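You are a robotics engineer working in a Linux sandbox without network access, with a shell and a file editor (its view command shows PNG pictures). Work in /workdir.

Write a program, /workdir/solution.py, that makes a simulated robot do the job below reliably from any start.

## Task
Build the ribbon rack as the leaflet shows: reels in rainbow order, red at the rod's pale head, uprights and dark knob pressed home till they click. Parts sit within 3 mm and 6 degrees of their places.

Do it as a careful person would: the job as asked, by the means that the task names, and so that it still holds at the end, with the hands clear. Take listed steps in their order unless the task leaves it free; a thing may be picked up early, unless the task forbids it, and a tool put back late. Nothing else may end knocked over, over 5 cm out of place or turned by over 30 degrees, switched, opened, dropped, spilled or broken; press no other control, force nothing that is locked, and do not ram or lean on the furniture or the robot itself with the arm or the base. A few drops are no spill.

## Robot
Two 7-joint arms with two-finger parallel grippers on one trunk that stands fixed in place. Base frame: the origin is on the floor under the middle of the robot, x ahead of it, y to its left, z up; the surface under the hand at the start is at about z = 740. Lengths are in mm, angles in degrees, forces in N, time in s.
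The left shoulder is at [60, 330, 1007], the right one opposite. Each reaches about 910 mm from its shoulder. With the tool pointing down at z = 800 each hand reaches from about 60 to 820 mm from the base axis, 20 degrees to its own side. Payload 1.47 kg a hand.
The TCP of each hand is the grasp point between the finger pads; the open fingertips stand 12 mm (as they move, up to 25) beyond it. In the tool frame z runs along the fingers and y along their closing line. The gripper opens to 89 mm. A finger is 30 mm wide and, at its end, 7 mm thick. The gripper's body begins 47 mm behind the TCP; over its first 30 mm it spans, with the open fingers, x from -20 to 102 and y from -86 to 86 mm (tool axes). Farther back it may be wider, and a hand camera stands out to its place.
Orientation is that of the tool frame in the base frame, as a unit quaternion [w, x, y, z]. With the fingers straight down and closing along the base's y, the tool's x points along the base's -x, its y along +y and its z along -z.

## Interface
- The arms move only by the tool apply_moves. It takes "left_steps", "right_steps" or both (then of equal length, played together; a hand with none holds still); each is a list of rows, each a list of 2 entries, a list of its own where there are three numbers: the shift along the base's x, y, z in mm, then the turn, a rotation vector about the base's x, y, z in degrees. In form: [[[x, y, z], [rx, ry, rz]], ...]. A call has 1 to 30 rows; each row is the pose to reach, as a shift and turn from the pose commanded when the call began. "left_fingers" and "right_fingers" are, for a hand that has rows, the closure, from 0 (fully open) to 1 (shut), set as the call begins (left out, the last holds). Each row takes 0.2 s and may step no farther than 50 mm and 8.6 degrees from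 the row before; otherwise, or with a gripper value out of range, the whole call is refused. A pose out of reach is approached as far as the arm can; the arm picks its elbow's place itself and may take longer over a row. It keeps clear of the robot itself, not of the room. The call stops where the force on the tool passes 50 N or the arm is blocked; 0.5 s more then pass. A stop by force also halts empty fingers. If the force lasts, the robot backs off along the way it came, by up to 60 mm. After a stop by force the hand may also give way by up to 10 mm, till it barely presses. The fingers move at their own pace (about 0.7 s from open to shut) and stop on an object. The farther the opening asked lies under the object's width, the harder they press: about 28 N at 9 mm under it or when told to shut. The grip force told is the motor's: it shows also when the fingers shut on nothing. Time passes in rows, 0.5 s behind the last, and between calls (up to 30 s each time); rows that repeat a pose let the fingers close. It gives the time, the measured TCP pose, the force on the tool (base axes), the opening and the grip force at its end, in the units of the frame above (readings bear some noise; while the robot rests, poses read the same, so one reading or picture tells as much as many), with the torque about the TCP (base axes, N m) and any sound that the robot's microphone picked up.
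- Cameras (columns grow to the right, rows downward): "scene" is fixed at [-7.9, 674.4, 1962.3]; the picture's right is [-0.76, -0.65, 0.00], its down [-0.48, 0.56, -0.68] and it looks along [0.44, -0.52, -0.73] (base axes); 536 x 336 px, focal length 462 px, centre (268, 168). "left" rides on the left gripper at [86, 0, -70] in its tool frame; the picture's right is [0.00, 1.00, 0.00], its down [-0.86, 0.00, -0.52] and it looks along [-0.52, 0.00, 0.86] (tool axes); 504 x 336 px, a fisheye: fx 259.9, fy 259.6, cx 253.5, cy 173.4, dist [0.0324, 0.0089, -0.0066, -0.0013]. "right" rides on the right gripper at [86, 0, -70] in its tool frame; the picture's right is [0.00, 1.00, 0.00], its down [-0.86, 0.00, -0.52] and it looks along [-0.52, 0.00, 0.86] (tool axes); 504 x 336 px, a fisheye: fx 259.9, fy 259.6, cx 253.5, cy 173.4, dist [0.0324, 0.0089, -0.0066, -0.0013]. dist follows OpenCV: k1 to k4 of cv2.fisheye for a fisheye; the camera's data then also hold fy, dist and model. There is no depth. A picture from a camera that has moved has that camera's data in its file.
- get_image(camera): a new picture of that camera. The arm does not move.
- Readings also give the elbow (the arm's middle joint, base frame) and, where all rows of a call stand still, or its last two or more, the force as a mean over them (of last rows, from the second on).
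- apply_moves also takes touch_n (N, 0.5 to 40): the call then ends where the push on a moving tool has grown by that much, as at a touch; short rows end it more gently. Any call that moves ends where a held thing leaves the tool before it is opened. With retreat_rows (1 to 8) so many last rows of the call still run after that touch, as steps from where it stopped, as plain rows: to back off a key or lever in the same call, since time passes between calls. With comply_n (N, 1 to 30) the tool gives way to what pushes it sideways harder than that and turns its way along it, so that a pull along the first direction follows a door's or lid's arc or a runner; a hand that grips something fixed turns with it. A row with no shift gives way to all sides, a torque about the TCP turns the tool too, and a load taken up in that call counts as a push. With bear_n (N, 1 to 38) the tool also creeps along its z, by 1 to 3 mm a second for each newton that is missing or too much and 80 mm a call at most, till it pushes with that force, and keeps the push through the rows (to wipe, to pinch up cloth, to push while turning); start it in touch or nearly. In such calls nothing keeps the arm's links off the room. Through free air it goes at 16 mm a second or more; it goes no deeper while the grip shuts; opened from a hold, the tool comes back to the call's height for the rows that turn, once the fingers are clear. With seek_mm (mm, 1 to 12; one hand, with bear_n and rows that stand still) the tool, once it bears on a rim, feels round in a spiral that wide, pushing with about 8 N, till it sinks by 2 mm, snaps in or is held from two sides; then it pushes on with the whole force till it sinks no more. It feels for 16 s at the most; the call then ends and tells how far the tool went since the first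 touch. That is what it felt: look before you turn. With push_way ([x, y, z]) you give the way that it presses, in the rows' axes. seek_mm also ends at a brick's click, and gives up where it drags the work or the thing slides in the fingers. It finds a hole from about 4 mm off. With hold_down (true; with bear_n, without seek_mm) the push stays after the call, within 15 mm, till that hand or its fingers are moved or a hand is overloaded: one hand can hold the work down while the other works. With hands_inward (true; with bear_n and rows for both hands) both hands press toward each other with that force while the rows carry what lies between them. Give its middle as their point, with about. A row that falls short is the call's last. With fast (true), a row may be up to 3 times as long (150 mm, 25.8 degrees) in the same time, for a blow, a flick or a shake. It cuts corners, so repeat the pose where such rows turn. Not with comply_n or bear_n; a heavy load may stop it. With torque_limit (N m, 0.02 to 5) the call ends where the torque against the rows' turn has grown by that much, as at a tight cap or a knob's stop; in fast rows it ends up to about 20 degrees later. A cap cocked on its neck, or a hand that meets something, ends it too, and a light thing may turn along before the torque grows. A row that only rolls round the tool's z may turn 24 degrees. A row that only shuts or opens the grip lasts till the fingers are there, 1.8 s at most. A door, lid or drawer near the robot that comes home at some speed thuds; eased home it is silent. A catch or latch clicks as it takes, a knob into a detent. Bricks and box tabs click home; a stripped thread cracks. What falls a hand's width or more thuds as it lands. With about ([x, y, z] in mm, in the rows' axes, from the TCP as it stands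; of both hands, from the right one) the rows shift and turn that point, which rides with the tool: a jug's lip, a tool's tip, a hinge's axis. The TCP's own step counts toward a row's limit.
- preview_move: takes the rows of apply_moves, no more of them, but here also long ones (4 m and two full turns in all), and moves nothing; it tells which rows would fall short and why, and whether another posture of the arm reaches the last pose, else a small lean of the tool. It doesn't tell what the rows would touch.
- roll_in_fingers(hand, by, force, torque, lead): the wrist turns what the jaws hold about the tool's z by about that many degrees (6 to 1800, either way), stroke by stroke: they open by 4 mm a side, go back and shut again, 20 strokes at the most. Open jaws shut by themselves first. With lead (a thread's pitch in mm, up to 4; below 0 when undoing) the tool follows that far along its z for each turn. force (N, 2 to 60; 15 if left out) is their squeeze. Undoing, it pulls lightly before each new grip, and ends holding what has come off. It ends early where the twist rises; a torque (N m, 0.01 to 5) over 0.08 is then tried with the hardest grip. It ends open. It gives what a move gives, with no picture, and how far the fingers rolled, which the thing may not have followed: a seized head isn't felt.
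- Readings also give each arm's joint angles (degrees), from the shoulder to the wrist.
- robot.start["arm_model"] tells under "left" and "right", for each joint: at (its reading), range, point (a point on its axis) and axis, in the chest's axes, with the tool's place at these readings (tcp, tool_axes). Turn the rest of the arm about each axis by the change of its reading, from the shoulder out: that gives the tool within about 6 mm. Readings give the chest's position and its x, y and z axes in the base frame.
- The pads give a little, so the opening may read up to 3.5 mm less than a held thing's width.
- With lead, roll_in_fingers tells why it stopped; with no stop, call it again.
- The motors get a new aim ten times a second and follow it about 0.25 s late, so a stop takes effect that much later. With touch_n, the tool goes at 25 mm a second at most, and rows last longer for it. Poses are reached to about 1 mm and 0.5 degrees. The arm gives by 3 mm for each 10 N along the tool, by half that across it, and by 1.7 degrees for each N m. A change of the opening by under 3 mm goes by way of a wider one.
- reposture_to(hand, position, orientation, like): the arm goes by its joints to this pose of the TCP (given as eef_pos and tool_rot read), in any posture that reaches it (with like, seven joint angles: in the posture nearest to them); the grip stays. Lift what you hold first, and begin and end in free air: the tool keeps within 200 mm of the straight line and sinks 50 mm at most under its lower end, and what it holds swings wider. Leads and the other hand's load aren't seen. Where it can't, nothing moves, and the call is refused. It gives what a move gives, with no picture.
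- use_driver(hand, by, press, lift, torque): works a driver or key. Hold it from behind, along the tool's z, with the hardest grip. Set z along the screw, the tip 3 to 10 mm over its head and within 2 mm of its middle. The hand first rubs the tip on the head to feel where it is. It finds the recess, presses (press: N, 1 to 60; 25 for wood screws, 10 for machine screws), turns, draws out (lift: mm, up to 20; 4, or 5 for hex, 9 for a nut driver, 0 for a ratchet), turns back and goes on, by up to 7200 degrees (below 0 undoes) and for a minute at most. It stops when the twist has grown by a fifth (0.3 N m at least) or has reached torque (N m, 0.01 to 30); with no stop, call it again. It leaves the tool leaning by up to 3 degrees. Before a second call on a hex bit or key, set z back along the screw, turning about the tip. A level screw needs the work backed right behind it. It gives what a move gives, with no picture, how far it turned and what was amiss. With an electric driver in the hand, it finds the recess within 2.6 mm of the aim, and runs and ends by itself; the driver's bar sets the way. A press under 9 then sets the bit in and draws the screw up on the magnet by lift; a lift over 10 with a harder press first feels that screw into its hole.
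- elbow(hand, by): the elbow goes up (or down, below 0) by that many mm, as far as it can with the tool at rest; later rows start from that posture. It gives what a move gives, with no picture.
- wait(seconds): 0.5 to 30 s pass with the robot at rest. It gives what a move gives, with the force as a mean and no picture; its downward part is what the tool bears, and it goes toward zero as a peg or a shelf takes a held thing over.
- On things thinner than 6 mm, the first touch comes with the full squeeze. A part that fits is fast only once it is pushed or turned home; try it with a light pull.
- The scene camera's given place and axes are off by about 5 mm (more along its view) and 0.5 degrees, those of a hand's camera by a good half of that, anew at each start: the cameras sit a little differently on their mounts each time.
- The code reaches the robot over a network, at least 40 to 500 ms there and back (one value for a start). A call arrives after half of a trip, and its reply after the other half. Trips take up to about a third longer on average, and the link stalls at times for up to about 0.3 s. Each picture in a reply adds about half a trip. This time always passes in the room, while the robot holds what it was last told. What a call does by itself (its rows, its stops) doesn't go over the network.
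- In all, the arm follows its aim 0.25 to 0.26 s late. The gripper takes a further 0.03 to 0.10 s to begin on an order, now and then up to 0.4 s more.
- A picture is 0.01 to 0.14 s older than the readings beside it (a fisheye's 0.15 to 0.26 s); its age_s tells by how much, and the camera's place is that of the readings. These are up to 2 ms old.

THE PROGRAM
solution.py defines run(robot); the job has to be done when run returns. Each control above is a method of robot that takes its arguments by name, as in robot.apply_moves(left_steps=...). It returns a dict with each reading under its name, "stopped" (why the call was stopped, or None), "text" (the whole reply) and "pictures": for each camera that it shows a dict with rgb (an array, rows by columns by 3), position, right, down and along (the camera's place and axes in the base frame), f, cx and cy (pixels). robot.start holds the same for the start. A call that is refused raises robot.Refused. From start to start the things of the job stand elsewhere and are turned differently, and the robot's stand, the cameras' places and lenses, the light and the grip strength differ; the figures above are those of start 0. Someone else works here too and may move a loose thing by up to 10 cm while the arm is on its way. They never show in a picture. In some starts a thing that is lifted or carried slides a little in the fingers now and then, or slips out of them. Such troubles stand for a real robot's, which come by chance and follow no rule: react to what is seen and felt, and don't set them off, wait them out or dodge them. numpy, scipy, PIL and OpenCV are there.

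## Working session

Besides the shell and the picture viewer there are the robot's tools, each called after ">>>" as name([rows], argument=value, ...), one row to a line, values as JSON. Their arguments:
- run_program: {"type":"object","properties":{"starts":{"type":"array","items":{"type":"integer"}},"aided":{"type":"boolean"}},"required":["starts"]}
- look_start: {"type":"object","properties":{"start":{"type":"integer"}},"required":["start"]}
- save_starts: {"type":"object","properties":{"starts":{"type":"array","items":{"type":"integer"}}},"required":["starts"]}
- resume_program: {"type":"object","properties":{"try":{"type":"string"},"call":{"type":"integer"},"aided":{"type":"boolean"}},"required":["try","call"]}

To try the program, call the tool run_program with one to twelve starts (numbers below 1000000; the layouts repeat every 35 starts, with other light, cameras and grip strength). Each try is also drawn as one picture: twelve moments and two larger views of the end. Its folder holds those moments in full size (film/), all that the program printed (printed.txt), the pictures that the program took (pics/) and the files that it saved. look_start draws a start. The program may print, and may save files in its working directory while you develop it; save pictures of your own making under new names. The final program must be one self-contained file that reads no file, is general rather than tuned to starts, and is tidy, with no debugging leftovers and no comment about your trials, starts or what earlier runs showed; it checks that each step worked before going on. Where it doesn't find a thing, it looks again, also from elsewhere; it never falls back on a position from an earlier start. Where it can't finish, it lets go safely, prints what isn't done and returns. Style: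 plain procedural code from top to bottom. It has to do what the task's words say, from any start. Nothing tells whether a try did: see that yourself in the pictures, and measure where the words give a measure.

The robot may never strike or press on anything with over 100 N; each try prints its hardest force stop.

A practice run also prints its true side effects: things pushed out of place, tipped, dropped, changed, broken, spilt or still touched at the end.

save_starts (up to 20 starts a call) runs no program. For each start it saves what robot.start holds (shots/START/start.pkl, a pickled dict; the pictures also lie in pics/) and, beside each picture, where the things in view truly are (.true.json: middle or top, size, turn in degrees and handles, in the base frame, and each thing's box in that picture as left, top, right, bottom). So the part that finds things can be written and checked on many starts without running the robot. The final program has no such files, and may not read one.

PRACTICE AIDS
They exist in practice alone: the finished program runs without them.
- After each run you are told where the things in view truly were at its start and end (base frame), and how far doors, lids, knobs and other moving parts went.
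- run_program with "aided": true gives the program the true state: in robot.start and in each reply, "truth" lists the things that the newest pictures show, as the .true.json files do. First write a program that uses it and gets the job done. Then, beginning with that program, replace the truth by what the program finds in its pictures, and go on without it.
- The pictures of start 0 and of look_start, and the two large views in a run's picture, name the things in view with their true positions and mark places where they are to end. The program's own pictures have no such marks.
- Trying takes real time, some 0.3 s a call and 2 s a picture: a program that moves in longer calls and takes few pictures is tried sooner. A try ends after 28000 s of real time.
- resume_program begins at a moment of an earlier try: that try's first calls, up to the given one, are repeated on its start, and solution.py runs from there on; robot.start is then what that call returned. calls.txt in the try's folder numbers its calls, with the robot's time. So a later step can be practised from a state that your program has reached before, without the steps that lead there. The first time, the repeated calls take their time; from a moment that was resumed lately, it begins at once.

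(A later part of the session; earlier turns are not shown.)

```bash
cd /workdir; ls; wc -l src/*.py; cat tools/build.sh; cat src/a_shapes.py
```

```text
pics
runs
shots
solution.py
src
start0
tools
v
  267 src/a_shapes.py
  354 src/b_vision.py
    2 src/blob.py
  332 src/c_arm.py
  162 src/d_track.py
   48 src/dev.py
  204 src/e_grasp.py
  328 src/f_job.py
   72 src/g_run.py
   20 src/t_survey.py
   35 src/t_up.py
   16 src/t_x.py
 1840 total
#!/bin/bash
# dev build: build.sh [blob.py]
cd /workdir/src; cat a_shapes.py b_vision.py c_arm.py dev.py d_track.py e_grasp.py f_job.py g_run.py "$@" > ../solution.py; python3 -m py_compile ../solution.py; rm -rf ../__pycache__
"""Builds the ribbon rack of the leaflet: base, uprights, reels, rod, knob.

The parts are found by fitting their shapes to the pictures of the hand cameras.
Lengths are in mm, angles in degrees; a pose is a 4 x 4 matrix in the base frame.
The own frame of every part has x along the rod, toward the rod's head, and z up.
"""
import cv2
import numpy as np
from scipy.spatial.transform import Rotation

X, Y, Z = np.eye(3)
HANDS = ("left", "right")
RAINBOW = ("red", "orange", "yellow", "green", "blue", "purple")

TABLE_Z = 740.0
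BOARD_THICK = 8.7
PLATE_TOP = 20.0        # heights above the foot of the rack's base
AXIS_HEIGHT = 59.0
SLOT_X = 85.0           # from the middle of the base to each upright
REEL_PITCH = 26.0
ROD_LENGTH = 194.5      # from under the head to the end of the brass tip
OPEN = 89.0

WORLD = {}              # name -> thing: its kind, its colour and its pose
ROBOT = {}              # the link, the last readings and what is known of each hand


class Trouble(Exception):
    """A step did not work; the text says why."""


# ---------------------------------------------------------------- poses

def pose(place=(0, 0, 0), axes=np.eye(3)):
    T = np.eye(4)
    T[:3, :3], T[:3, 3] = axes, place
    return T


def twist(vector):
    return Rotation.from_rotvec(vector, degrees=True).as_matrix()


def turn(axis, angle):
    return pose(axes=twist(np.asarray(axis, float) * angle))


def turn_between(T, goal):
    """The rotation vector, in the base frame, that takes T's axes to the goal's."""
    return Rotation.from_matrix(goal[:3, :3] @ T[:3, :3].T).as_rotvec(degrees=True)


def inverse(T):
    return pose(-T[:3, 3] @ T[:3, :3], T[:3, :3].T)


def carry(T, points):
    return np.asarray(points, float) @ T[:3, :3].T + T[:3, 3]


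def shifted(T, shift):
    return pose(T[:3, 3] + shift, T[:3, :3])


def length(vectors):
    return np.linalg.norm(vectors, axis=-1)


def unit(vectors):
    return vectors / (length(vectors)[..., None] + 1e-12)


def angle_between(a, b):
    return np.degrees(np.arccos(np.clip(unit(a) @ unit(b), -1, 1)))


def heading(vector):
    return np.degrees(np.arctan2(vector[1], vector[0]))


def pointing(azimuth, tilt, camera_under=False):
    """Tool axes that point down, raised by tilt toward the azimuth."""
    down = pose(axes=np.diag([1.0, -1.0, -1.0]))
    return turn(Z, azimuth) @ turn(Y, -tilt) @ down @ turn(Z, 180 * camera_under)


# ---------------------------------------------------------------- solids

def block(x, y, z, cuts=(), radius=0.0):
    """A convex solid: a box, less what lies beyond the cuts and a radius round the x axis."""
    box = np.sort(np.array([x, y, z], float))
    planes = [np.r_[sign * axis, sign * box[i, (sign + 1) // 2]]
              for i, axis in enumerate((X, Y, Z)[:1 if radius else 3]) for sign in (-1, 1)]
    planes += [np.r_[unit(np.array(n, float)), unit(np.array(n, float)) @ at] for n, at in cuts]
    return {"planes": np.array(planes), "radius": radius, "box": box}


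def drum(x, radius):
    return block(x, (-radius, radius), (-radius, radius), radius=radius)


SOLIDS = {
    "board": [block((-360, 360), (-160, 160), (-BOARD_THICK, 0))],
    "table": [block((-630, 630), (-380, 420), (-60, -BOARD_THICK))],
    "leaflet": [block((-213, 213), (-380, -168), (-9, 260), [((0, 265, 193), (0, -168, -9))])],
    "walls": [block((-900, 900), (-600, -375), (-700, 900)), block((-900, -625), (-600, 900), (-700, 900)),
              block((630, 900), (-600, 120), (-700, 420))],
    "base": [block((-115, 115), (-45, 45), (0, PLATE_TOP))]
            + [block((-78, 78), (0, 22 * s), (PLATE_TOP - 1, 39), [((0, -s, 1.85), (0, 0, 26.9))]) for s in (-1, 1)],
    "holder": [block((-55, 55), (-32, 32), (0, 18))],
    "cradle": [block((-65, 65), (-18, 18), (0, 6))]
              + [block((53 * s, 65 * s), (-18, 18), (0, 20)) for s in (-1, 1)]
              + [block((53 * s, 65 * s), (6 * t, 18 * t), (0, 27)) for s in (-1, 1) for t in (-1, 1)],
    "upright": [drum((-6, 6), 21), block((-6, 6), (-21, 21), (-39, 0)), block((-6, 6), (-15, 15), (-54, -38))],
    "reel": [drum((-12.5, -10.7), 28), drum((10.7, 12.5), 28), drum((-11, 11), 26)],
    "rod": [drum((0, 16), 13), drum((2, 13), 15), drum((-184.5, 0), 5), drum((-ROD_LENGTH, -184), 3)],
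    "knob": [drum((-9, 9), 12), drum((-6, 9), 15)],
}


def thing(kind, T, colour=None):
    colours = {"board": "grey", "upright": "walnut", "knob": "walnut"}
    return {"kind": kind, "T": T, "colour": colour or colours.get(kind, "wood"), "solids": SOLIDS[kind]}


def finger_reach(gap):
    """How far the fingertips stand beyond the TCP; they swing on links of 55 mm."""
    return np.sqrt(55.0 ** 2 - (35.5 - (OPEN - gap) / 2) ** 2) - 30.0


def finger_solids(gap):
    tip, pad = finger_reach(gap), gap / 2
    return [block((-15, 15), (s * pad, s * (pad + thick)), (tip - 46, tip - short))
            for s in (-1, 1) for thick, short in ((7, 0), (13, 14))]


def hand_solids(gap):
    """The links of the fingers, the gripper's body and the camera on its stalk."""
    tip, pad, knuckle = finger_reach(gap), gap / 2, 86 - 0.3 * (OPEN - gap)
    links = [block((-14, 14), (s * pad, s * knuckle), (-70, tip - 30), [((0, s, 1), (0, s * knuckle, -46))])
             for s in (-1, 1)]
    body = block((-38, 38), (-54, 54), (-155, -43), [((s, 0, 0.16), (24 * s, 0, -43)) for s in (-1, 1)])
    camera = block((73, 112), (-16, 16), (-102, -63), [((-0.52, 0, 0.86), (86, 0, -70)), ((0.86, 0, 0.52), (102, 0, -64))])
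    return links + [body, camera, block((-59, -30), (-22, 22), (-118, -77)), block((35, 80), (-8, 8), (-128, -92))]


def depth(solid, points):
    """The distance of points from a solid; below 0 inside it."""
    beyond = points @ solid["planes"][:, :3].T - solid["planes"][:, 3]
    if solid["radius"]:
        beyond = np.c_[beyond, length(points[:, 1:]) - solid["radius"]]
    return length(np.maximum(beyond, 0)) + np.minimum(beyond.max(1), 0)


def bounds(solids):
    boxes = np.array([solid["box"] for solid in solids])
    return boxes[:, :, 0].min(0), boxes[:, :, 1].max(0)


def distance(points, things, horizon=200.0):
    """The distance of each point from the nearest of the things, up to the horizon."""
    nearest = np.full(len(points), horizon)
    for item in things:
        local = carry(inverse(item["T"]), points)
        low, high = bounds(item["solids"])
        near = np.flatnonzero(((local > low - horizon) & (local < high + horizon)).all(1))
        for solid in item["solids"] if len(near) else ():
            nearest[near] = np.minimum(nearest[near], depth(solid, local[near]))
    return nearest


def skin(solids, spacing=9.0):
    """Points spread over the surfaces of solids."""
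    found = []
    for solid in solids:
        lines = [np.linspace(a, b, 2 + int((b - a) / spacing)) for a, b in solid["box"]]
        points = np.stack(np.meshgrid(*lines), -1).reshape(-1, 3)
        if solid["radius"]:
            points[:, 1:] *= np.minimum(1, solid["radius"] / (length(points[:, 1:]) + 1e-9))[:, None]
        for plane in solid["planes"][6:]:
            points -= np.outer(np.maximum(points @ plane[:3] - plane[3], 0), plane[:3])
        found.append(points[np.abs(depth(solid, points)) < 0.5])
    return np.concatenate(found)


def first_hit(origin, rays, things, swell=0.0):
    """The multiple of each ray from the origin at which it first meets one of the things."""
    first = np.full(len(rays), np.inf)
    for item in things:
        start, ways = carry(inverse(item["T"]), origin), rays @ item["T"][:3, :3]
        for solid in item["solids"]:
            normals, offsets = solid["planes"][:, :3], solid["planes"][:, 3]
            rate = ways @ normals.T + 1e-12
            at = (offsets + swell - normals @ start) / rate
            enter, leave = np.where(rate < 0, at, 0).max(1), np.where(rate > 0, at, np.inf).min(1)
            if solid["radius"]:
                a, b = (ways[:, 1:] ** 2).sum(1) + 1e-12, ways[:, 1:] @ start[1:]
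                root = np.sqrt(np.maximum(b * b - a * (start[1:] @ start[1:] - (solid["radius"] + swell) ** 2), 0))
                enter, leave = np.maximum(enter, (-b - root) / a), np.minimum(leave, (-b + root) / a)
            first = np.where((enter < leave) & (leave > 0), np.minimum(first, enter), first)
    return first


# ---------------------------------------------------------------- edges, as points with tangents

def line(a, b, spacing=4.0):
    a, b = np.array(a, float), np.array(b, float)
    count = max(2, int(length(b - a) / spacing))
    return np.c_[a + np.outer((np.arange(count) + 0.5) / count, b - a), np.tile(unit(b - a), (count, 1))]


def circle(x, radius, span=360, spacing=3.5):
    count = max(8, int(radius * np.radians(span) / spacing))
    angles = np.radians(span) * (np.arange(count) + 0.5) / count
    cos, sin = np.cos(angles), np.sin(angles)
    return np.c_[0 * cos + x, radius * cos, radius * sin, 0 * cos, -sin, cos]


def flanks(eye, x, radius, spacing=2.5):
    """The two lines along which a drum turns away from the eye."""
    away = max(length(eye[1:]), radius + 1e-6)
    toward = np.r_[0, eye[1:]] / away
    side = np.cross(X, toward) * radius * np.sqrt(1 - (radius / away) ** 2)
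    return [line(X * x[0] + rim, X * x[1] + rim, spacing) for rim in toward * radius ** 2 / away + np.outer((-1, 1), side)]


def frame(x, y, z, spacing=4.0):
    corners = [(x[0], y[0], z), (x[1], y[0], z), (x[1], y[1], z), (x[0], y[1], z)]
    return [line(corners[i - 1], corners[i], spacing) for i in range(4)]


def edges(kind, eye):
    """The edges of a part that a camera at eye, in the part's frame, may see."""
    both = [(s, t) for s in (-1, 1) for t in (-1, 1)]
    if kind == "board":
        found = frame((-360, 360), (-160, 160), 0, 12)
    elif kind == "holder":
        found = frame((-55, 55), (-32, 32), 0) + frame((-55, 55), (-32, 32), 18)
    elif kind == "cradle":
        found = frame((-65, 65), (-18, 18), 0)
        found += sum((frame((53 * s, 65 * s), (6 * t, 18 * t), 27) for s, t in both), [])
    elif kind == "base":
        found = frame((-115, 115), (-45, 45), 0, 8) + frame((-115, 115), (-45, 45), PLATE_TOP)
        for s in (-1, 1):
            found += frame((78.7 * s, 91.3 * s), (-15.3, 15.3), PLATE_TOP, 3)
            found += [line((-78, 22 * s, z), (78, 22 * s, z), 10) for z in (PLATE_TOP, 38.8)]
        for s, t in both:
            found += [line((78 * s, 0, 26.9), (78 * s, 22 * t, 38.8)), line((115 * s, 45 * t, 0), (115 * s, 45 * t, PLATE_TOP))]
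    elif kind == "upright":
        found = [circle(6 * s, 21, 180, 2.5) for s in (-1, 1)] + [rim for rim in flanks(eye, (-6, 6), 21, 1.5) if rim[0, 2] > 0]
        for s, t in both:
            outline = [(21, 0), (21, -39), (15, -39), (15, -54), (0, -54)]
            found += [line((6 * s, a[0] * t, a[1]), (6 * s, b[0] * t, b[1]), 2.5) for a, b in zip(outline, outline[1:])]
            found.append(line((0, 21 * t, -39), (6 * s, 21 * t, -39), 1.5))
            found.append(line((0, 15 * t, -54), (6 * s, 15 * t, -54), 1.5))
    elif kind == "reel":
        side = np.sign(eye[0])
        found = [circle(12.5 * side, 28), circle(12.5 * side, 15.15), circle(-12.5 * side, 28)]
        found += flanks(eye, (-10, 10), 26)
    elif kind == "rod":
        found = flanks(eye, (-182, -2), 5, 4) + flanks(eye, (2.5, 12.5), 15, 1.5) + flanks(eye, (-192.5, -185), 3, 1)
        found += [circle(0, 13), circle(16, 13), circle(-184.5, 4.3, spacing=1.5), circle(-ROD_LENGTH, 1.8, spacing=0.8)]
    else:
        found = [circle(-9, 12, spacing=2), circle(-6, 15, spacing=2), circle(9, 14.9, spacing=2), circle(9, 3.4, spacing=1)]
        found += flanks(eye, (-5.5, 8.5), 15, 2)
    return np.concatenate(found)
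```

```bash
cd /workdir; cat src/b_vision.py
```

```text
# ---------------------------------------------------------------- pictures

# Hue and its tolerance in the plane of log(red/green) and log(green/blue); least and most strength.
TINTS = {"red": (-5, 13, 0.55, 9), "orange": (54, 14, 0.68, 9), "yellow": (83, 13, 0.55, 9),
         "green": (146, 30, 0.35, 9), "blue": (-123, 25, 0.3, 9), "purple": (-64, 22, 0.45, 9),
         "wood": (56, 16, 0.25, 0.72), "walnut": (35, 17, 0.17, 0.65)}
FREE = (30, 30, 30, 20, 20, 20)             # how far a fit may shift and turn a thing, along its own axes
LEVEL = (30, 30, 3, 0.001, 0.001, 20)
FIXED = (0.001,) * 6


def make_view(hand, picture, hands):
    """A picture in neutral colours, with the camera's pose and the shapes of the hands."""
    rgb = np.asarray(picture["rgb"], np.float32)
    top, bottom = rgb.max(2), rgb.min(2)
    plain = (top - bottom < 0.3 * top) & (top > 50) & (top < 250)
    rgb = rgb / (np.median(rgb[plain], 0) if plain.any() else np.float32(150))
    red, green, blue = cv2.split(rgb)
    logs = np.log(cv2.GaussianBlur(rgb, (0, 0), 0.7) + 0.03)
    warm, yellow = logs[..., 0] - logs[..., 1], logs[..., 1] - logs[..., 2]
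    axes = Rotation.from_matrix(np.array([picture[k] for k in ("right", "down", "along")]).T).as_matrix()
    return {"hand": hand, "eye": pose(picture["position"], axes), "hands": hands,
            "focal": np.array([picture["f"], picture.get("fy", picture["f"])]),
            "centre": np.array([picture["cx"], picture["cy"]]), "dist": np.array(picture["dist"]),
            "size": np.array(rgb.shape[1::-1]), "light": logs.max(2),
            "contrast": cv2.merge([(red + green + blue) / 3, 1.5 * (red - green), 1.5 * (green - blue)]),
            "hue": np.degrees(np.arctan2(yellow, warm)), "strength": np.hypot(warm, yellow)}


def camera(view):
    hand = ROBOT[view["hand"]]
    return shifted(view["eye"] @ hand["mount"], hand["offset"])


def bend(view, angle):
    return angle * np.polyval(np.r_[view["dist"][::-1], 1], angle ** 2)


def project(view, points):
    local = carry(inverse(camera(view)), points)
    off_axis = np.arctan2(length(local[..., :2]), local[..., 2])
    bent = np.where(off_axis < 1.3, bend(view, off_axis), 3.0)
    return unit(local[..., :2]) * bent[..., None] * view["focal"] + view["centre"]


def rays_of(view, pixels):
    flat = (pixels - view["centre"]) / view["focal"]
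    angles = np.linspace(0, 1.35, 200)
    off_axis = np.interp(length(flat), bend(view, angles), angles)
    return np.c_[unit(flat) * np.sin(off_axis)[:, None], np.cos(off_axis)] @ camera(view)[:3, :3].T


def in_picture(view, pixels):
    return ((pixels > 3) & (pixels < view["size"] - 4)).all(-1) & (length(pixels - view["centre"]) < 285)


def sample(image, pixels):
    """The picture's values at a table of pixels."""
    return cv2.remap(image, pixels.astype(np.float32), None, cv2.INTER_LINEAR, borderMode=cv2.BORDER_REPLICATE)


def tint(view, colour):
    """1 where the picture has that colour, else 0; the label of a reel counts as its colour."""
    if colour not in view:
        if colour == "grey":
            mask = (view["strength"] < 0.2) & (view["light"] > -1.2)
            plain = view["light"][mask]
            mask &= view["light"] < np.percentile(plain, 90) - 0.3
        elif colour == "any":
            mask = (view["strength"] > 0.4) & (view["light"] > -1.6)
        else:
            hue, tolerance, least, most = TINTS[colour]
            mask = (np.abs((view["hue"] - hue + 180) % 360 - 180) < tolerance)
            mask &= (view["strength"] > least) & (view["strength"] < most)
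            if colour == "walnut":
                dark = (view["light"] < -0.75) & (np.abs(view["hue"] - 45) < 25) & (view["strength"] > least)
                mask = (mask | dark) & (view["light"] < 0) & (view["light"] > -2.2)
        mask = cv2.morphologyEx(mask.astype(np.uint8), cv2.MORPH_OPEN, np.ones((2, 2), np.uint8), anchor=(0, 0))
        if colour in RAINBOW:
            for outline in cv2.findContours(mask, cv2.RETR_EXTERNAL, cv2.CHAIN_APPROX_SIMPLE)[0]:
                cv2.fillConvexPoly(mask, cv2.convexHull(outline), 1)
        view[colour] = mask.astype(np.float32)
    return view[colour]


def in_sight(view, points, blockers):
    eye = camera(view)[:3, 3]
    return ((first_hit(eye, points - eye, blockers, -0.2) > 1)
            & (first_hit(eye, points - eye, view["hands"], 2.0) > 1))


def neighbours(item, without=()):
    """The known things that may hide a part of this one."""
    return [other for name, other in WORLD.items() if name not in without and other is not item and not other.get("lost")
            and other["kind"] not in ("table", "walls", "leaflet", "heap", "board")
            and length(other["T"][:3, 3] - item["T"][:3, 3]) < (450 if item["kind"] == "board" else 240)]


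# ---------------------------------------------------------------- fitting shapes to pictures

def find_edges(view, pixels, normals, reach):
    """How far along each normal the picture has an edge, and how strong that is."""
    steps = np.arange(-reach - 1.5, reach + 1.51, 0.25)
    values = sample(view["contrast"], pixels[:, None] + normals[:, None] * steps[:, None])
    slope, steps = length(values[:, 8:] - values[:, :-8]), steps[4:-4]
    peaks = np.zeros_like(slope)
    peaks[:, 1:-1] = slope[:, 1:-1] * ((slope[:, 1:-1] >= slope[:, :-2]) & (slope[:, 1:-1] >= slope[:, 2:]))
    best = np.argmax(peaks * np.exp(-0.5 * (steps / reach) ** 2), 1)
    weights = np.exp(-0.5 * ((steps - steps[best][:, None]) / 0.8) ** 2) * slope ** 4 + 1e-30
    return weights @ steps / weights.sum(1), peaks[np.arange(len(best)), best]


def match_edges(view, item, blockers, reach):
    """The visible edge points of a thing, their pixels per mm, misses in pixels and weights."""
    found = edges(item["kind"], carry(inverse(item["T"]), camera(view)[:3, 3]))
    points, tangents = carry(item["T"], found[:, :3]), found[:, 3:] @ item["T"][:3, :3].T
    keep = in_picture(view, project(view, points))
    keep[keep] = in_sight(view, points[keep], [item] + blockers)
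    points, tangents = points[keep], tangents[keep]
    if not len(points):
        return points, points, np.zeros(0), np.zeros(0)
    pixels = project(view, points)
    rates = np.stack([project(view, points + 0.1 * axis) - pixels for axis in (X, Y, Z)], -1) * 10
    normals = unit(np.einsum("nij,nj->ni", rates, tangents))[:, ::-1] * (1, -1)
    misses, strength = find_edges(view, pixels, normals, reach)
    return points, np.einsum("ni,nij->nj", normals, rates), misses, np.clip((strength - 0.04) / 0.16, 0, 1)


def fit(views, items, slacks, reaches=(6, 4, 3, 2, 1.5, 1.5), without=(), calibrate=False):
    """Moves the things, and with calibrate the camera on its mount, till edges and pictures agree."""
    hand = ROBOT[views[0]["hand"]]
    count = 6 * len(items) + 6
    stiffness = np.r_[np.concatenate(slacks), (6, 6, 8, 1, 1, 1) if calibrate else FIXED] ** -2.0
    moved = np.zeros(count)
    for reach in reaches:
        rows, misses, weights = [], [], []
        for view in views:
            for i, item in enumerate(items):
                points, rates, miss, weight = match_edges(view, item, neighbours(item, without), reach)
                row = np.zeros((len(points), count))
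                for first, T, sign in ((6 * i, item["T"], 1), (count - 6, camera(view), -1)):
                    own = sign * rates @ T[:3, :3]
                    row[:, first:first + 6] = np.c_[own, np.radians(np.cross(carry(inverse(T), points), own))]
                rows.append(row)
                misses.append(miss)
                weights.append(weight)
        rows, misses, weights = map(np.concatenate, (rows, misses, weights))
        step = np.zeros(count)
        for spread in (reach, reach / 2, reach / 4, reach / 5):
            trust = rows.T * weights / (1 + ((misses - rows @ step) / spread) ** 2) ** 2
            step = np.linalg.solve(trust @ rows + np.diag(stiffness), trust @ misses - stiffness * moved)
        moved += step
        for item, own in zip(items, step.reshape(-1, 6)):
            item["T"] = item["T"] @ pose(own[:3], twist(own[3:]))
        if calibrate:
            hand["mount"] = hand["mount"] @ pose(step[-6:-3], twist(step[-3:]))


def edge_score(views, item, without=()):
    """The share of a thing's visible edges, of every direction, that the pictures show where they belong."""
    matches = [match_edges(view, item, neighbours(item, without), 2) for view in views]
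    rates, misses, weights = (np.concatenate([match[k] for match in matches]) for k in (1, 2, 3))
    telling = unit(rates @ item["T"][:3, :3]) ** 2
    good = weights * np.exp(-0.5 * (misses / 0.6) ** 2)
    overall = good.sum() / (len(misses) + 10)
    return float(((good @ telling + 3 * overall) / (telling.sum(0) + 3)).min() + overall) / 2


def colour_score(view, item, without=()):
    """How well a thing's outline covers its colour, and the shift in mm that would improve on it."""
    low, high = bounds(item["solids"])
    corners = np.stack(np.meshgrid(*np.c_[low - 8, (low + high) / 2, high + 8]), -1).reshape(-1, 3)
    corners = np.clip(project(view, carry(item["T"], corners)), 0, view["size"] - 1).astype(int)
    low, high = corners.min(0), corners.max(0) + 1
    stride = 1 + int(np.sqrt(np.prod(high - low)) / 70)
    grid = np.stack(np.meshgrid(*(np.arange(a, b, stride) for a, b in zip(low, high))), -1)
    pixels, eye = grid.reshape(-1, 2), camera(view)[:3, 3]
    rays = rays_of(view, pixels)
    hit = first_hit(eye, rays, [item])
    far = length(item["T"][:3, 3] - eye)
    others = np.minimum(first_hit(eye, rays, neighbours(item, without), 1.0), first_hit(eye, rays, view["hands"], 2.0))
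    inside = np.isfinite(hit)
    size = 1 + 2 * int(np.ceil(7 * view["focal"][0] / far / stride))
    around = cv2.dilate(inside.reshape(grid.shape[:2]).astype(np.uint8), np.ones((size, size), np.uint8)).ravel() > 0
    around &= in_picture(view, pixels) & (others >= hit)
    coloured = around & (tint(view, item["colour"])[pixels[:, 1], pixels[:, 0]] > 0)
    inside &= around
    if inside.sum() < 12 or coloured.sum() < 6:
        return 0.0, np.zeros(3)
    shift = far * (rays[coloured].mean(0) - rays[inside].mean(0))
    sight = unit(item["T"][:3, 3] - eye)
    return (inside & coloured).sum() / (inside | coloured).sum(), shift - sight * shift[2] / min(sight[2], -0.3)


def quality(views, item, without=()):
    """How sure it is that the thing is where its pose says, from 0 to 1."""
    return float(np.sqrt(max(colour_score(view, item, without)[0] for view in views) * edge_score(views, item, without)))


def seen_share(view, item, without=()):
    points = carry(item["T"], skin(item["solids"], 12))
    return (in_picture(view, project(view, points)) & in_sight(view, points, neighbours(item, without))).mean()


# ---------------------------------------------------------------- finding things

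def ground_height(place):
    """The height of the board or the table under a place."""
    board = WORLD["board"]["T"]
    on_board = (np.abs(carry(inverse(board), place)[:2]) < (360, 160)).all()
    return board[2, 3] - (0 if on_board else BOARD_THICK)


def plan_view(views, colour, height, cell, hidden_by):
    """A map from above of where that colour is at that height; gives the map and its places."""
    places = np.stack(np.meshgrid(np.arange(200, 1060, cell), np.arange(-720, 780, cell), height, indexing="ij"), -1)[:, :, 0]
    total, count = np.zeros(places.shape[:2]), np.zeros(places.shape[:2])
    for view in views:
        pixels, eye = project(view, places), camera(view)[:3, 3]
        seen = in_picture(view, pixels)
        seen[seen] = first_hit(eye, places[seen] - eye, hidden_by + view["hands"], 3.0) > 1
        weight = seen * ((eye[2] - height) / length(places - eye) ** 2) ** 3
        total += weight * sample(tint(view, colour), pixels)
        count += weight
    return (total / (count + 1e-30)).astype(np.float32), places


def likely_places(views, item, stances, hidden_by, count, cell=4.0):
    """The poses, of those stances, whose footprints best fit the colour map."""
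    points = skin(item["solids"], cell / 2 if item["kind"] != "board" else cell)
    radius = int(length(points).max() / cell) + 6
    found, maps = [], {}
    for stance in stances:
        body = carry(stance, points)
        height = 4 * round(0.25 * (0.3 * body[:, 2].min() + 0.7 * body[:, 2].max()))
        if height not in maps:
            maps[height] = plan_view(views, item["colour"], height, cell, hidden_by)
        colours, places = maps[height]
        foot = np.zeros((2 * radius + 1,) * 2, np.uint8)
        foot[tuple((np.round(body[:, :2] / cell).astype(int) + radius).T)] = 1
        foot = cv2.morphologyEx(foot, cv2.MORPH_CLOSE, np.ones((3, 3), np.uint8))
        ring = cv2.dilate(foot, np.ones((9, 9), np.uint8)) - cv2.dilate(foot, np.ones((3, 3), np.uint8))
        scores = cv2.filter2D(colours, -1, foot / foot.sum() - 0.8 * ring / ring.sum(), borderType=cv2.BORDER_CONSTANT)
        peaks = np.argwhere((scores > 0.25) & (scores >= cv2.dilate(scores, np.ones((11, 11), np.uint8))))
        found += [(scores[i, j], shifted(stance, places[i, j] * (1, 1, 0))) for i, j in peaks]
    chosen = []
    for _, T in sorted(found, key=lambda entry: -entry[0]):
        if len(chosen) < count and all(length(T[:3, 3] - other[:3, 3]) > 15 or length(turn_between(T, other)) > 25 for other in chosen):
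            chosen.append(T)
    return chosen


def stances_of(kind):
    """The usual ways, and the other ways, in which a part can lie on a level surface."""
    def all_round(T, step, span=360):
        return [turn(Z, angle) @ T for angle in range(0, span, step)]

    if kind == "reel":
        return [pose((0, 0, 12.5)) @ turn(Y, 90)], all_round(pose((0, 0, 28)), 20, 180)
    if kind == "knob":
        return [pose((0, 0, 9)) @ turn(Y, 90)], all_round(pose((0, 0, 15)), 30)
    if kind == "rod":
        return all_round(pose((0, 0, 14.9)) @ turn(Y, -3.1), 4), []
    if kind == "upright":
        return all_round(pose((0, 0, 6)) @ turn(Y, 90), 12), all_round(pose((0, 0, 21)) @ turn(X, 90), 15)
    return all_round(pose(), 5, 180), []


def settle_fit(views, item, without):
    """Refines a rough pose; tries the tilts that a part may have on the board's edge, too."""
    views = [view for view in views if seen_share(view, item, without) > 0.3]
    if not views:
        return 0.0
    views = sorted(views, key=lambda view: length(camera(view)[:3, 3] - item["T"][:3, 3]))[:3]
    starts = [item["T"]]
    local = carry(inverse(WORLD["board"]["T"]), item["T"][:3, 3])
    tilt, span = {"reel": (14, 30), "knob": (24, 16), "base": (8, 60)}.get(item["kind"], (0, 0))
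    for axis, edge in ((0, 360), (1, 160)):
        if abs(abs(local[axis]) - edge) < span + 5:
            hinge = np.cross(Z, WORLD["board"]["T"][:3, axis] * np.sign(local[axis]))
            place = np.r_[item["T"][:2, 3], item["T"][2, 3] - ground_height(item["T"][:3, 3]) + WORLD["board"]["T"][2, 3] - 3]
            starts.append(pose(place, twist(hinge * tilt) @ item["T"][:3, :3]))
    results = []
    for start in starts:
        item["T"] = start
        for _ in range(3 if item["kind"] in ("reel", "knob") else 0):
            item["T"] = shifted(item["T"], colour_score(views[0], item, without)[1])
        slack = (10, 10, 10, 6, 6, 6) if len(views) > 1 or len(starts) > 1 else (5, 5, 5, 1, 1, 1)
        if item["kind"] in ("base", "holder", "cradle") and start is starts[0]:
            slack = LEVEL
        fit(views, [item], [slack], (4, 3, 2, 1.5, 1.5) if item["kind"] in ("reel", "knob") else (8, 6, 4, 3, 2, 1.5), without)
        results.append((quality(views, item, without), item["T"]))
    score, item["T"] = max(results, key=lambda result: result[0])
    return score


def search(views, name, kind, colour=None, least=0.5):
    """Looks for a loose part all over the table, first lying as it usually does; gives its thing, or None."""
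    hidden_by = [other for key, other in WORLD.items()
                 if key != name and not other.get("lost") and other["kind"] not in ("board", "table", "heap")]
    item = thing(kind, pose(), colour)
    level = WORLD["board"]["T"][2, 3]
    best = (least, None)
    for doubt, stances in zip((0, 0.08), stances_of(kind)):
        for T in likely_places(views[:2], item, [shifted(T, Z * level) for T in stances], hidden_by, 4, 4.0 if kind == "base" else 3.0):
            item["T"] = shifted(T, Z * (ground_height(T[:3, 3]) - level))
            best = max(best, (settle_fit(views, item, [name]) - doubt, item["T"]), key=lambda result: result[0])
            if best[0] > 0.7:
                break
        if best[0] > 0.7:
            break
    return None if best[1] is None else thing(kind, best[1], colour)


def set_room(board):
    """The table, the leaflet and the walls go with the board."""
    WORLD["board"] = board
    for kind in ("table", "leaflet", "walls"):
        WORLD[kind] = thing(kind, board["T"])


def find_board(views):
    board = thing("board", pose())
    stances = [pose((0, 0, TABLE_Z + BOARD_THICK)) @ turn(Z, 90 + angle) for angle in range(-12, 13, 2)]
    best = (0.08, None)
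    for board["T"] in likely_places(views, board, stances, [], 2, 6.0):
        fit(views, [board], [(30, 30, 0.001, 0.001, 0.001, 5)], (10, 7, 5, 3, 2))
        best = max(best, (edge_score(views, board), board["T"]), key=lambda result: result[0])
    return None if best[1] is None else thing("board", best[1])


def find_heaps(views):
    """Other things beside the board, such as cloth, as columns that hold all that is coloured there."""
    board = WORLD["board"]["T"]
    known = [item for item in WORLD.values() if item["kind"] not in ("board", "table", "heap")]
    cells = np.stack(np.meshgrid(np.arange(-600, 601, 30), np.arange(-345, 390, 30), np.arange(10, 111, 20), indexing="ij"), -1)
    points = carry(board, cells.reshape(-1, 3))
    filled, looks = distance(points, known, 40.0) > 14, np.zeros(len(points))
    for view in views:
        pixels, eye = project(view, points), camera(view)[:3, 3]
        seen = in_picture(view, pixels) & (first_hit(eye, points - eye, view["hands"], 4.0) > 1)
        wide = cv2.morphologyEx(tint(view, "any"), cv2.MORPH_CLOSE, np.ones((17, 17), np.uint8))
        filled &= ~seen | (sample(cv2.dilate(wide, np.ones((5, 5), np.uint8)), pixels[None])[0] > 0.5)
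        looks += seen & np.isinf(first_hit(eye, points - eye, [item for item in known if item["kind"] != "walls"], 8.0))
    filled = (filled & (looks > 0)).reshape(cells.shape[:3])
    filled &= (np.abs(cells[..., 0]) > 375) & filled[:, :, :1]
    columns = [block((x - 15, x + 15), (y - 15, y + 15), (-10, cells[i, j, filled[i, j], 2].max() + 5))
               for i, j in np.argwhere(filled.any(2)) for x, y in [cells[i, j, 0, :2]]]
    for side in (-1, 1):
        solids = [column for column in columns if column["box"][0, 0] * side > 0]
        if solids:
            WORLD["heap %d" % side] = {"kind": "heap", "T": board, "colour": "any", "solids": solids}
```

```bash
cd /workdir; cat src/c_arm.py
```

```text
# ---------------------------------------------------------------- the arms' postures

SEEDS = np.array([[swing, 15, -swing / 2, 110, roll, 55, spin]
                  for swing in (-35, 10, 45) for roll, spin in ((-70, -60), (-70, 90), (0, 0), (70, -90), (70, 60))], float)
BALL_RADII = np.array([75, 60, 62, 68, 72, 48, 48, 52, 55, 68, 42, 28.0])


def arm_pose(hand, joints):
    """The tool's place and axes, and the joints' points and axes, for rows of joint angles."""
    model = ROBOT["model"][hand]
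    R = np.tile(ROBOT["chest"][:3, :3], (len(joints), 1, 1))
    shift = np.tile(ROBOT["chest"][:3, 3], (len(joints), 1))
    points, axes = [], []
    for axis, point, angle in zip(unit(np.array(model["axis"])), model["point"], np.radians(joints - model["at"]).T):
        points.append(R @ point + shift)
        axes.append(R @ axis)
        cross = np.cross(np.eye(3), axis)
        R = R @ (np.eye(3) + np.multiply.outer(np.sin(angle), cross) + np.multiply.outer(1 - np.cos(angle), cross @ cross))
        shift = points[-1] - R @ point
    return R @ model["tcp"] + shift, R @ np.array(model["tool_axes"]).T, np.stack(points, 1), np.stack(axes, 1)


def solve_arm(hand, goals, joints, rounds=40):
    """Joint angles that reach the goals, from those given on; and by how much each misses."""
    low, high = np.array(ROBOT["model"][hand]["range"]).T
    for i in range(rounds):
        place, R, points, axes = arm_pose(hand, joints)
        miss = np.c_[(goals[:, :3, 3] - place) / 300, Rotation.from_matrix(goals[:, :3, :3] @ R.transpose(0, 2, 1)).as_rotvec()]
        rates = np.concatenate([np.cross(axes, place[:, None] - points) / 300, axes], 2)
        damping = np.eye(6) * (1e-2 if i < rounds // 2 else 2e-4)
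        step = (rates @ np.linalg.solve(rates.transpose(0, 2, 1) @ rates + damping, miss[..., None]))[..., 0]
        step *= np.minimum(1, 0.35 / (np.abs(step).max(1, keepdims=True) + 1e-9))
        joints = np.clip(joints + np.degrees(step), low + 5, high - 5)
    return joints, 300 * length(miss)


def arm_balls(hand, joints):
    """The middles of the balls that hold the arm from the elbow on, and then the gripper."""
    place, R, points, _ = arm_pose(hand, joints)
    elbow, wrist = points[:, 3], points[:, 5]
    on_tool = [(0, 0, -165), (0, 0, -205), (0, 0, -245), (0, 0, -275), (0, 0, -85), (0, 0, -10), (90, 0, -82)]
    return np.stack([elbow + share * (wrist - elbow) for share in (0, 0.3, 0.55, 0.8, 1)] + [place + R @ point for point in on_tool], 1)


def other_hand(hand):
    return HANDS[hand == "left"]


def obstacles(without=()):
    return [item for name, item in WORLD.items() if name not in without]


def arms_apart(hand, joints, others):
    """The least gap to the other arm in any of its postures (others), for rows of joint angles."""
    theirs = arm_balls(other_hand(hand), np.array(others))
    apart = length(arm_balls(hand, joints)[:, None, :, None] - theirs[:, None]) - BALL_RADII[:, None] - BALL_RADII
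    return apart.min((1, 2, 3))


def arm_room(hand, joints, without, others):
    """The least gap between the arm and the things, or the other arm, for rows of joint angles."""
    balls = arm_balls(hand, joints)[:, :9]
    room = distance(balls.reshape(-1, 3), obstacles(without), 140.0).reshape(-1, 9) - BALL_RADII[:9]
    return np.minimum(room.min(1), arms_apart(hand, joints, others))


def posture_cost(hand, joints, without, others):
    """Low for a high elbow, a bent arm, joints far from their ends and room all round."""
    low, high = np.array(ROBOT["model"][hand]["range"]).T
    spare = np.minimum(joints - low, high - joints)
    points = arm_pose(hand, joints)[2]
    shoulder, elbow, wrist = points[:, 0], points[:, 3], points[:, 5]
    swivel = np.degrees(np.arcsin(np.abs((unit(np.cross(Z, wrist - shoulder)) * unit(np.cross(
        unit(wrist - shoulder), np.cross(elbow - shoulder, unit(wrist - shoulder))))).sum(1)).clip(0, 1)))
    room = arm_room(hand, joints, without, others)
    return (swivel / 12 + (np.maximum(0, 30 - spare) ** 2).sum(1) / 60 + np.maximum(0, 62 - joints[:, 3]) ** 2 / 50
            + np.maximum(0, joints[:, 3] - 145) / 3 + np.maximum(0, 25 - joints[:, 5]) / 10
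            + np.maximum(0, shoulder[:, 2] + 80 - elbow[:, 2]) / 15 + np.abs(joints[:, [2, 4, 6]]).sum(1) / 150
            + np.maximum(0, 40 - room) ** 2 / 100 + 3000 * (room < 0))


def postures(hand, chains, without=(), near=None, alone=False):
    """For each chain of tool poses, the best joint angles along it and their cost; over 1000 where there are none.

    The way from the posture that it is to be near, or else from the present one, counts as a cost.
    The other arm counts as it stands and as it is about to stand; with alone, as if it were parked.
    """
    chains, other = np.array(chains), other_hand(hand)
    others = [ROBOT[other]["home"]] if alone else [joints_of(other), *ROBOT[other]["ahead"]]
    near = joints_of(hand) if near is None else near
    seeds = np.r_[SEEDS, near[None]]
    joints, found, costs = np.tile(seeds, (len(chains), 1)), [], np.zeros(len(chains) * len(seeds))
    for goals in chains.transpose(1, 0, 2, 3):
        joints, miss = solve_arm(hand, np.repeat(goals, len(seeds), 0), joints, 20 if found else 40)
        costs += 2000 * (miss > 1) + length(joints - (found[-1] if found else near)) / 40
        if (costs < 1000).any():
            costs[costs < 1000] += posture_cost(hand, joints[costs < 1000], without, others) / chains.shape[1]
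        found.append(joints)
    best = costs.reshape(len(chains), -1).argmin(1) + len(seeds) * np.arange(len(chains))
    return np.stack(found, 1)[best], costs[best]


def hand_room(tools, gap, without=()):
    """The least gaps of the fingers, and of the rest of the hand, to the things, for tool poses."""
    tools = np.array(tools)
    rooms = []
    for points in (skin(finger_solids(gap), 6), skin(hand_solids(gap), 13)):
        placed = np.einsum("nij,kj->nki", tools[:, :3, :3], points) + tools[:, None, :3, 3]
        rooms.append(distance(placed.reshape(-1, 3), obstacles(without), 30.0).reshape(len(tools), -1).min(1))
    return rooms


# ---------------------------------------------------------------- moving

def call(name, **arguments):
    reply = getattr(ROBOT["link"], name)(**arguments)
    sounds = [line for line in reply["text"].splitlines() if line.startswith("heard")]
    ROBOT["clicks"] += any("snap" in sound or "click" in sound for sound in sounds)
    if "left_eef_pos" in reply:
        ROBOT["readings"] = reply
        for hand in HANDS:
            if ROBOT[hand]["load"]:
                WORLD[ROBOT[hand]["load"]]["T"] = tool_of(hand) @ ROBOT[hand]["grip"]
    return reply


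def reading(hand, what):
    return np.array(ROBOT["readings"][hand + "_" + what], float)


def tool_of(hand):
    return pose(reading(hand, "eef_pos") + ROBOT[hand]["offset"], Rotation.from_quat(np.roll(reading(hand, "tool_rot"), -1)).as_matrix())


def place_of(hand):
    return tool_of(hand)[:3, 3]


def joints_of(hand):
    return reading(hand, "joint angles")


def gap_of(hand):
    return float(reading(hand, "finger_gap"))


def move(hand, shift=(0, 0, 0), rotation=(0, 0, 0), stride=30.0, rest=0, gap=None, **options):
    """Shifts and turns the tool along a straight line; gives the reply."""
    shift, rotation = np.array(shift, float), np.array(rotation, float)
    count = int(np.clip(np.ceil(max(length(shift) / stride, length(rotation) / 6)), 1, 30 - rest))
    shares = [(i + 1) / count for i in range(count)] + [1] * rest
    options[hand + "_steps"] = [[(shift * share).tolist(), (rotation * share).tolist()] for share in shares]
    if gap is not None:
        options[hand + "_fingers"] = float(np.clip(1 - gap / OPEN, 0, 1))
    reply = call("apply_moves", **options)
    aim, share = ROBOT[hand]["aim"], 1.0
    if reply["stopped"] and length(shift) > 0:
        share = np.clip((place_of(hand) - aim[:3, 3]) @ shift / (shift @ shift), 0, 1)
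    aim = pose(aim[:3, 3] + share * shift, twist(share * rotation) @ aim[:3, :3])
    lost = "bear_n" in options or "measured one" in reply["text"] or length(aim[:3, 3] - place_of(hand)) > 5
    ROBOT[hand]["aim"] = tool_of(hand) if lost else aim
    return reply


def move_to(hand, goal, **options):
    """Moves the tool to a pose; a turn that is within the arm's own error is left out."""
    aim = ROBOT[hand]["aim"]
    rotation = turn_between(aim, goal)
    return move(hand, goal[:3, 3] - aim[:3, 3], rotation * (length(rotation) > 0.3), **options)


def settle(hand, goal, tolerance, free=np.zeros(3)):
    """Corrects the tool's place by its readings; a miss along the free way does not count."""
    for _ in range(6):
        miss = goal[:3, 3] - place_of(hand)
        if length(miss - free * (miss @ free)) < tolerance:
            break
        move(hand, 0.7 * miss)


def set_fingers(hand, gap):
    move(hand, rest=3, gap=gap)
    return gap_of(hand)


def path_room(hand, start, end, without):
    """The least gap round arm, hand and load while the joints turn evenly from start to end."""
    joints = np.linspace(start, end, 16)[1:-1]
    tools = [pose(place, R) for place, R in zip(*arm_pose(hand, joints)[:2])]
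    rooms = [arm_room(hand, joints, without, [joints_of(other_hand(hand))]).min(), np.min(hand_room(tools, gap_of(hand), without))]
    load = ROBOT[hand]["load"]
    if load:
        points = carry(ROBOT[hand]["grip"], skin(WORLD[load]["solids"], 15))
        rooms.append(distance(np.concatenate([carry(T, points) for T in tools]), obstacles(without), 30.0).min())
    return min(rooms)


def swing(hand, goal, joints):
    """One move by the joints; tells whether the tool got there."""
    orientation = np.roll(Rotation.from_matrix(goal[:3, :3]).as_quat(), 1)
    try:
        reply = call("reposture_to", hand=hand, position=(goal[:3, 3] - ROBOT[hand]["offset"]).tolist(), orientation=orientation.tolist(), like=joints.tolist())
    except ROBOT["link"].Refused:
        return False
    arrived = not reply["stopped"] and length(place_of(hand) - goal[:3, 3]) < 5
    ROBOT[hand]["aim"] = goal if arrived else tool_of(hand)
    return arrived


def home_pose(hand):
    """A place for the hand high up on its own side, before the board."""
    side = 1 if hand == "left" else -1
    return shifted(pointing(0, 5), (380, 400 * side, 1050))


def travel(hand, goal, planned=None):
    """Takes the tool through free air to a pose, in the planned posture if that fits."""
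    load = ROBOT[hand]["load"]
    without = [load] if load else []
    if planned is not None:
        (joints,), (miss,) = solve_arm(hand, goal[None], planned[None], 20)
    if planned is None or miss > 1:
        ((joints,),), (cost,) = postures(hand, [[goal]], without, alone=not ROBOT[other_hand(hand)]["load"])
        if cost > 1000:
            raise Trouble("the %s hand cannot reach where it has to go" % hand)
        make_way(hand, [joints])
    for _ in range(3):
        now = joints_of(hand)
        for route in routes_between(hand, now, goal, joints, without)[:3]:
            if all(swing(hand, stop, way) for stop, way in route):
                return
            if load and not holding(hand):
                raise Trouble("the %s left the fingers" % load)
            if length(joints_of(hand) - now) > 3:
                break
        else:
            move(hand, Z * 40)
    raise Trouble("the %s hand did not get where it had to go" % hand)


def routes_between(hand, now, goal, joints, without):
    """The direct way and ways over higher stops, as lists of poses with their joint angles; the best comes first."""
    enough = 11 if ROBOT[hand]["load"] else 22
    middle = (now + joints) / 2
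    place, R = (part[0] for part in arm_pose(hand, middle[None])[:2])
    stops = [pose(place + (-back, 0, up), R) for back, up in ((0, 25), (0, 60), (50, 60), (60, 120), (130, 170))]
    ways, misses = solve_arm(hand, np.array(stops + [home_pose(hand)]), np.array([middle] * 5 + [ROBOT[hand]["home"]]))
    routes = [[(goal, joints)]]
    routes += [[(stop, way), (goal, joints)] for stop, way, miss in zip(stops + [home_pose(hand)], ways, misses) if miss < 1]
    costs = []
    for rank, route in enumerate(routes):
        chain = [now] + [way for _, way in route]
        if costs and min(costs) <= rank - enough:
            costs.append(rank)
        else:
            costs.append(rank - min(enough, *(path_room(hand, a, b, without) for a, b in zip(chain, chain[1:]))))
    return [routes[i] for i in np.argsort(costs)]


def make_way(hand, joints):
    """Parks the other hand, if it is empty and near these postures of this one."""
    other = other_hand(hand)
    if not ROBOT[other]["load"] and arms_apart(hand, np.array(joints), [joints_of(other)]).min() < 20:
        park(other)


def rise(hand, height):
    """Lifts the tool straight up to that height above the board."""
    up = TABLE_Z + BOARD_THICK + height - place_of(hand)[2]
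    if up > 3:
        move(hand, Z * up)


def park(hand):
    """Takes a hand out of the way."""
    ROBOT[hand]["ahead"] = []
    if length(place_of(hand) - home_pose(hand)[:3, 3]) > 20:
        rise(hand, 150)
        travel(hand, home_pose(hand), ROBOT[hand]["home"])


def holding(hand):
    return abs(gap_of(hand) - ROBOT[hand]["width"]) < 5


def look(*hands):
    """Pictures from the cameras of these hands, once the arms have come to rest."""
    call("wait", seconds=0.5)
    views = []
    for hand in hands:
        picture = call("get_image", camera=hand)["pictures"][hand]
        other = other_hand(hand)
        shapes = [{"T": tool_of(hand), "solids": finger_solids(gap_of(hand)) + hand_solids(gap_of(hand))[:3]},
                  {"T": tool_of(other), "solids": finger_solids(gap_of(other)) + hand_solids(gap_of(other))
                   + [block((-45, 45), (-45, 45), (-320, -150))]}]
        views.append(make_view(hand, picture, shapes))
    return views


def looking_at(place, far, azimuth, tilt, above):
    """The tool pose that has the place so many degrees above the middle of the picture."""
    T = pointing(azimuth, tilt)
    sight = twist(Y * (above - 31.3)) @ Z
    return shifted(T, place - T[:3, :3] @ (np.array([86, 0, -70]) + far * sight))


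def aim_camera(hand, place, far, azimuths, tilts, above=0):
    """Turns the camera on a place, from the best of these directions; tells whether the arm reaches one."""
    goals = [looking_at(place, far + more, azimuth, tilt, above) for more in (0, 40) for azimuth in azimuths for tilt in tilts]
    there = any(length(goal[:3, 3] - place_of(hand)) < 15 and length(turn_between(goal, tool_of(hand))) < 5 for goal in goals)
    other = other_hand(hand)
    if there and arms_apart(hand, joints_of(hand)[None], [joints_of(other), *ROBOT[other]["ahead"]])[0] > 15:
        return True
    joints, costs = postures(hand, [[goal] for goal in goals])
    costs += 0.5 * np.arange(len(goals)) + 2 * np.maximum(0, 28 - np.minimum(*hand_room(goals, gap_of(hand))))
    if costs.min() < 1000:
        travel(hand, goals[costs.argmin()], joints[costs.argmin(), 0])
    return costs.min() < 1000


def connect(robot):
    WORLD.clear()
    start = robot.start
    ROBOT.update(link=robot, readings=start, model=start["arm_model"], clicks=0,
                 chest=pose(start["chest position"], np.array(start["chest axes"]).T))
    for hand in HANDS:
        ROBOT[hand] = {"mount": pose(), "offset": np.zeros(3), "load": None, "grip": None, "width": OPEN, "ahead": [], "home": SEEDS[7]}
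        ROBOT[hand]["aim"] = tool_of(hand)
    for hand in HANDS:
        ROBOT[hand]["home"] = postures(hand, [[home_pose(hand)]], near=SEEDS[7])[0][0, 0]
```

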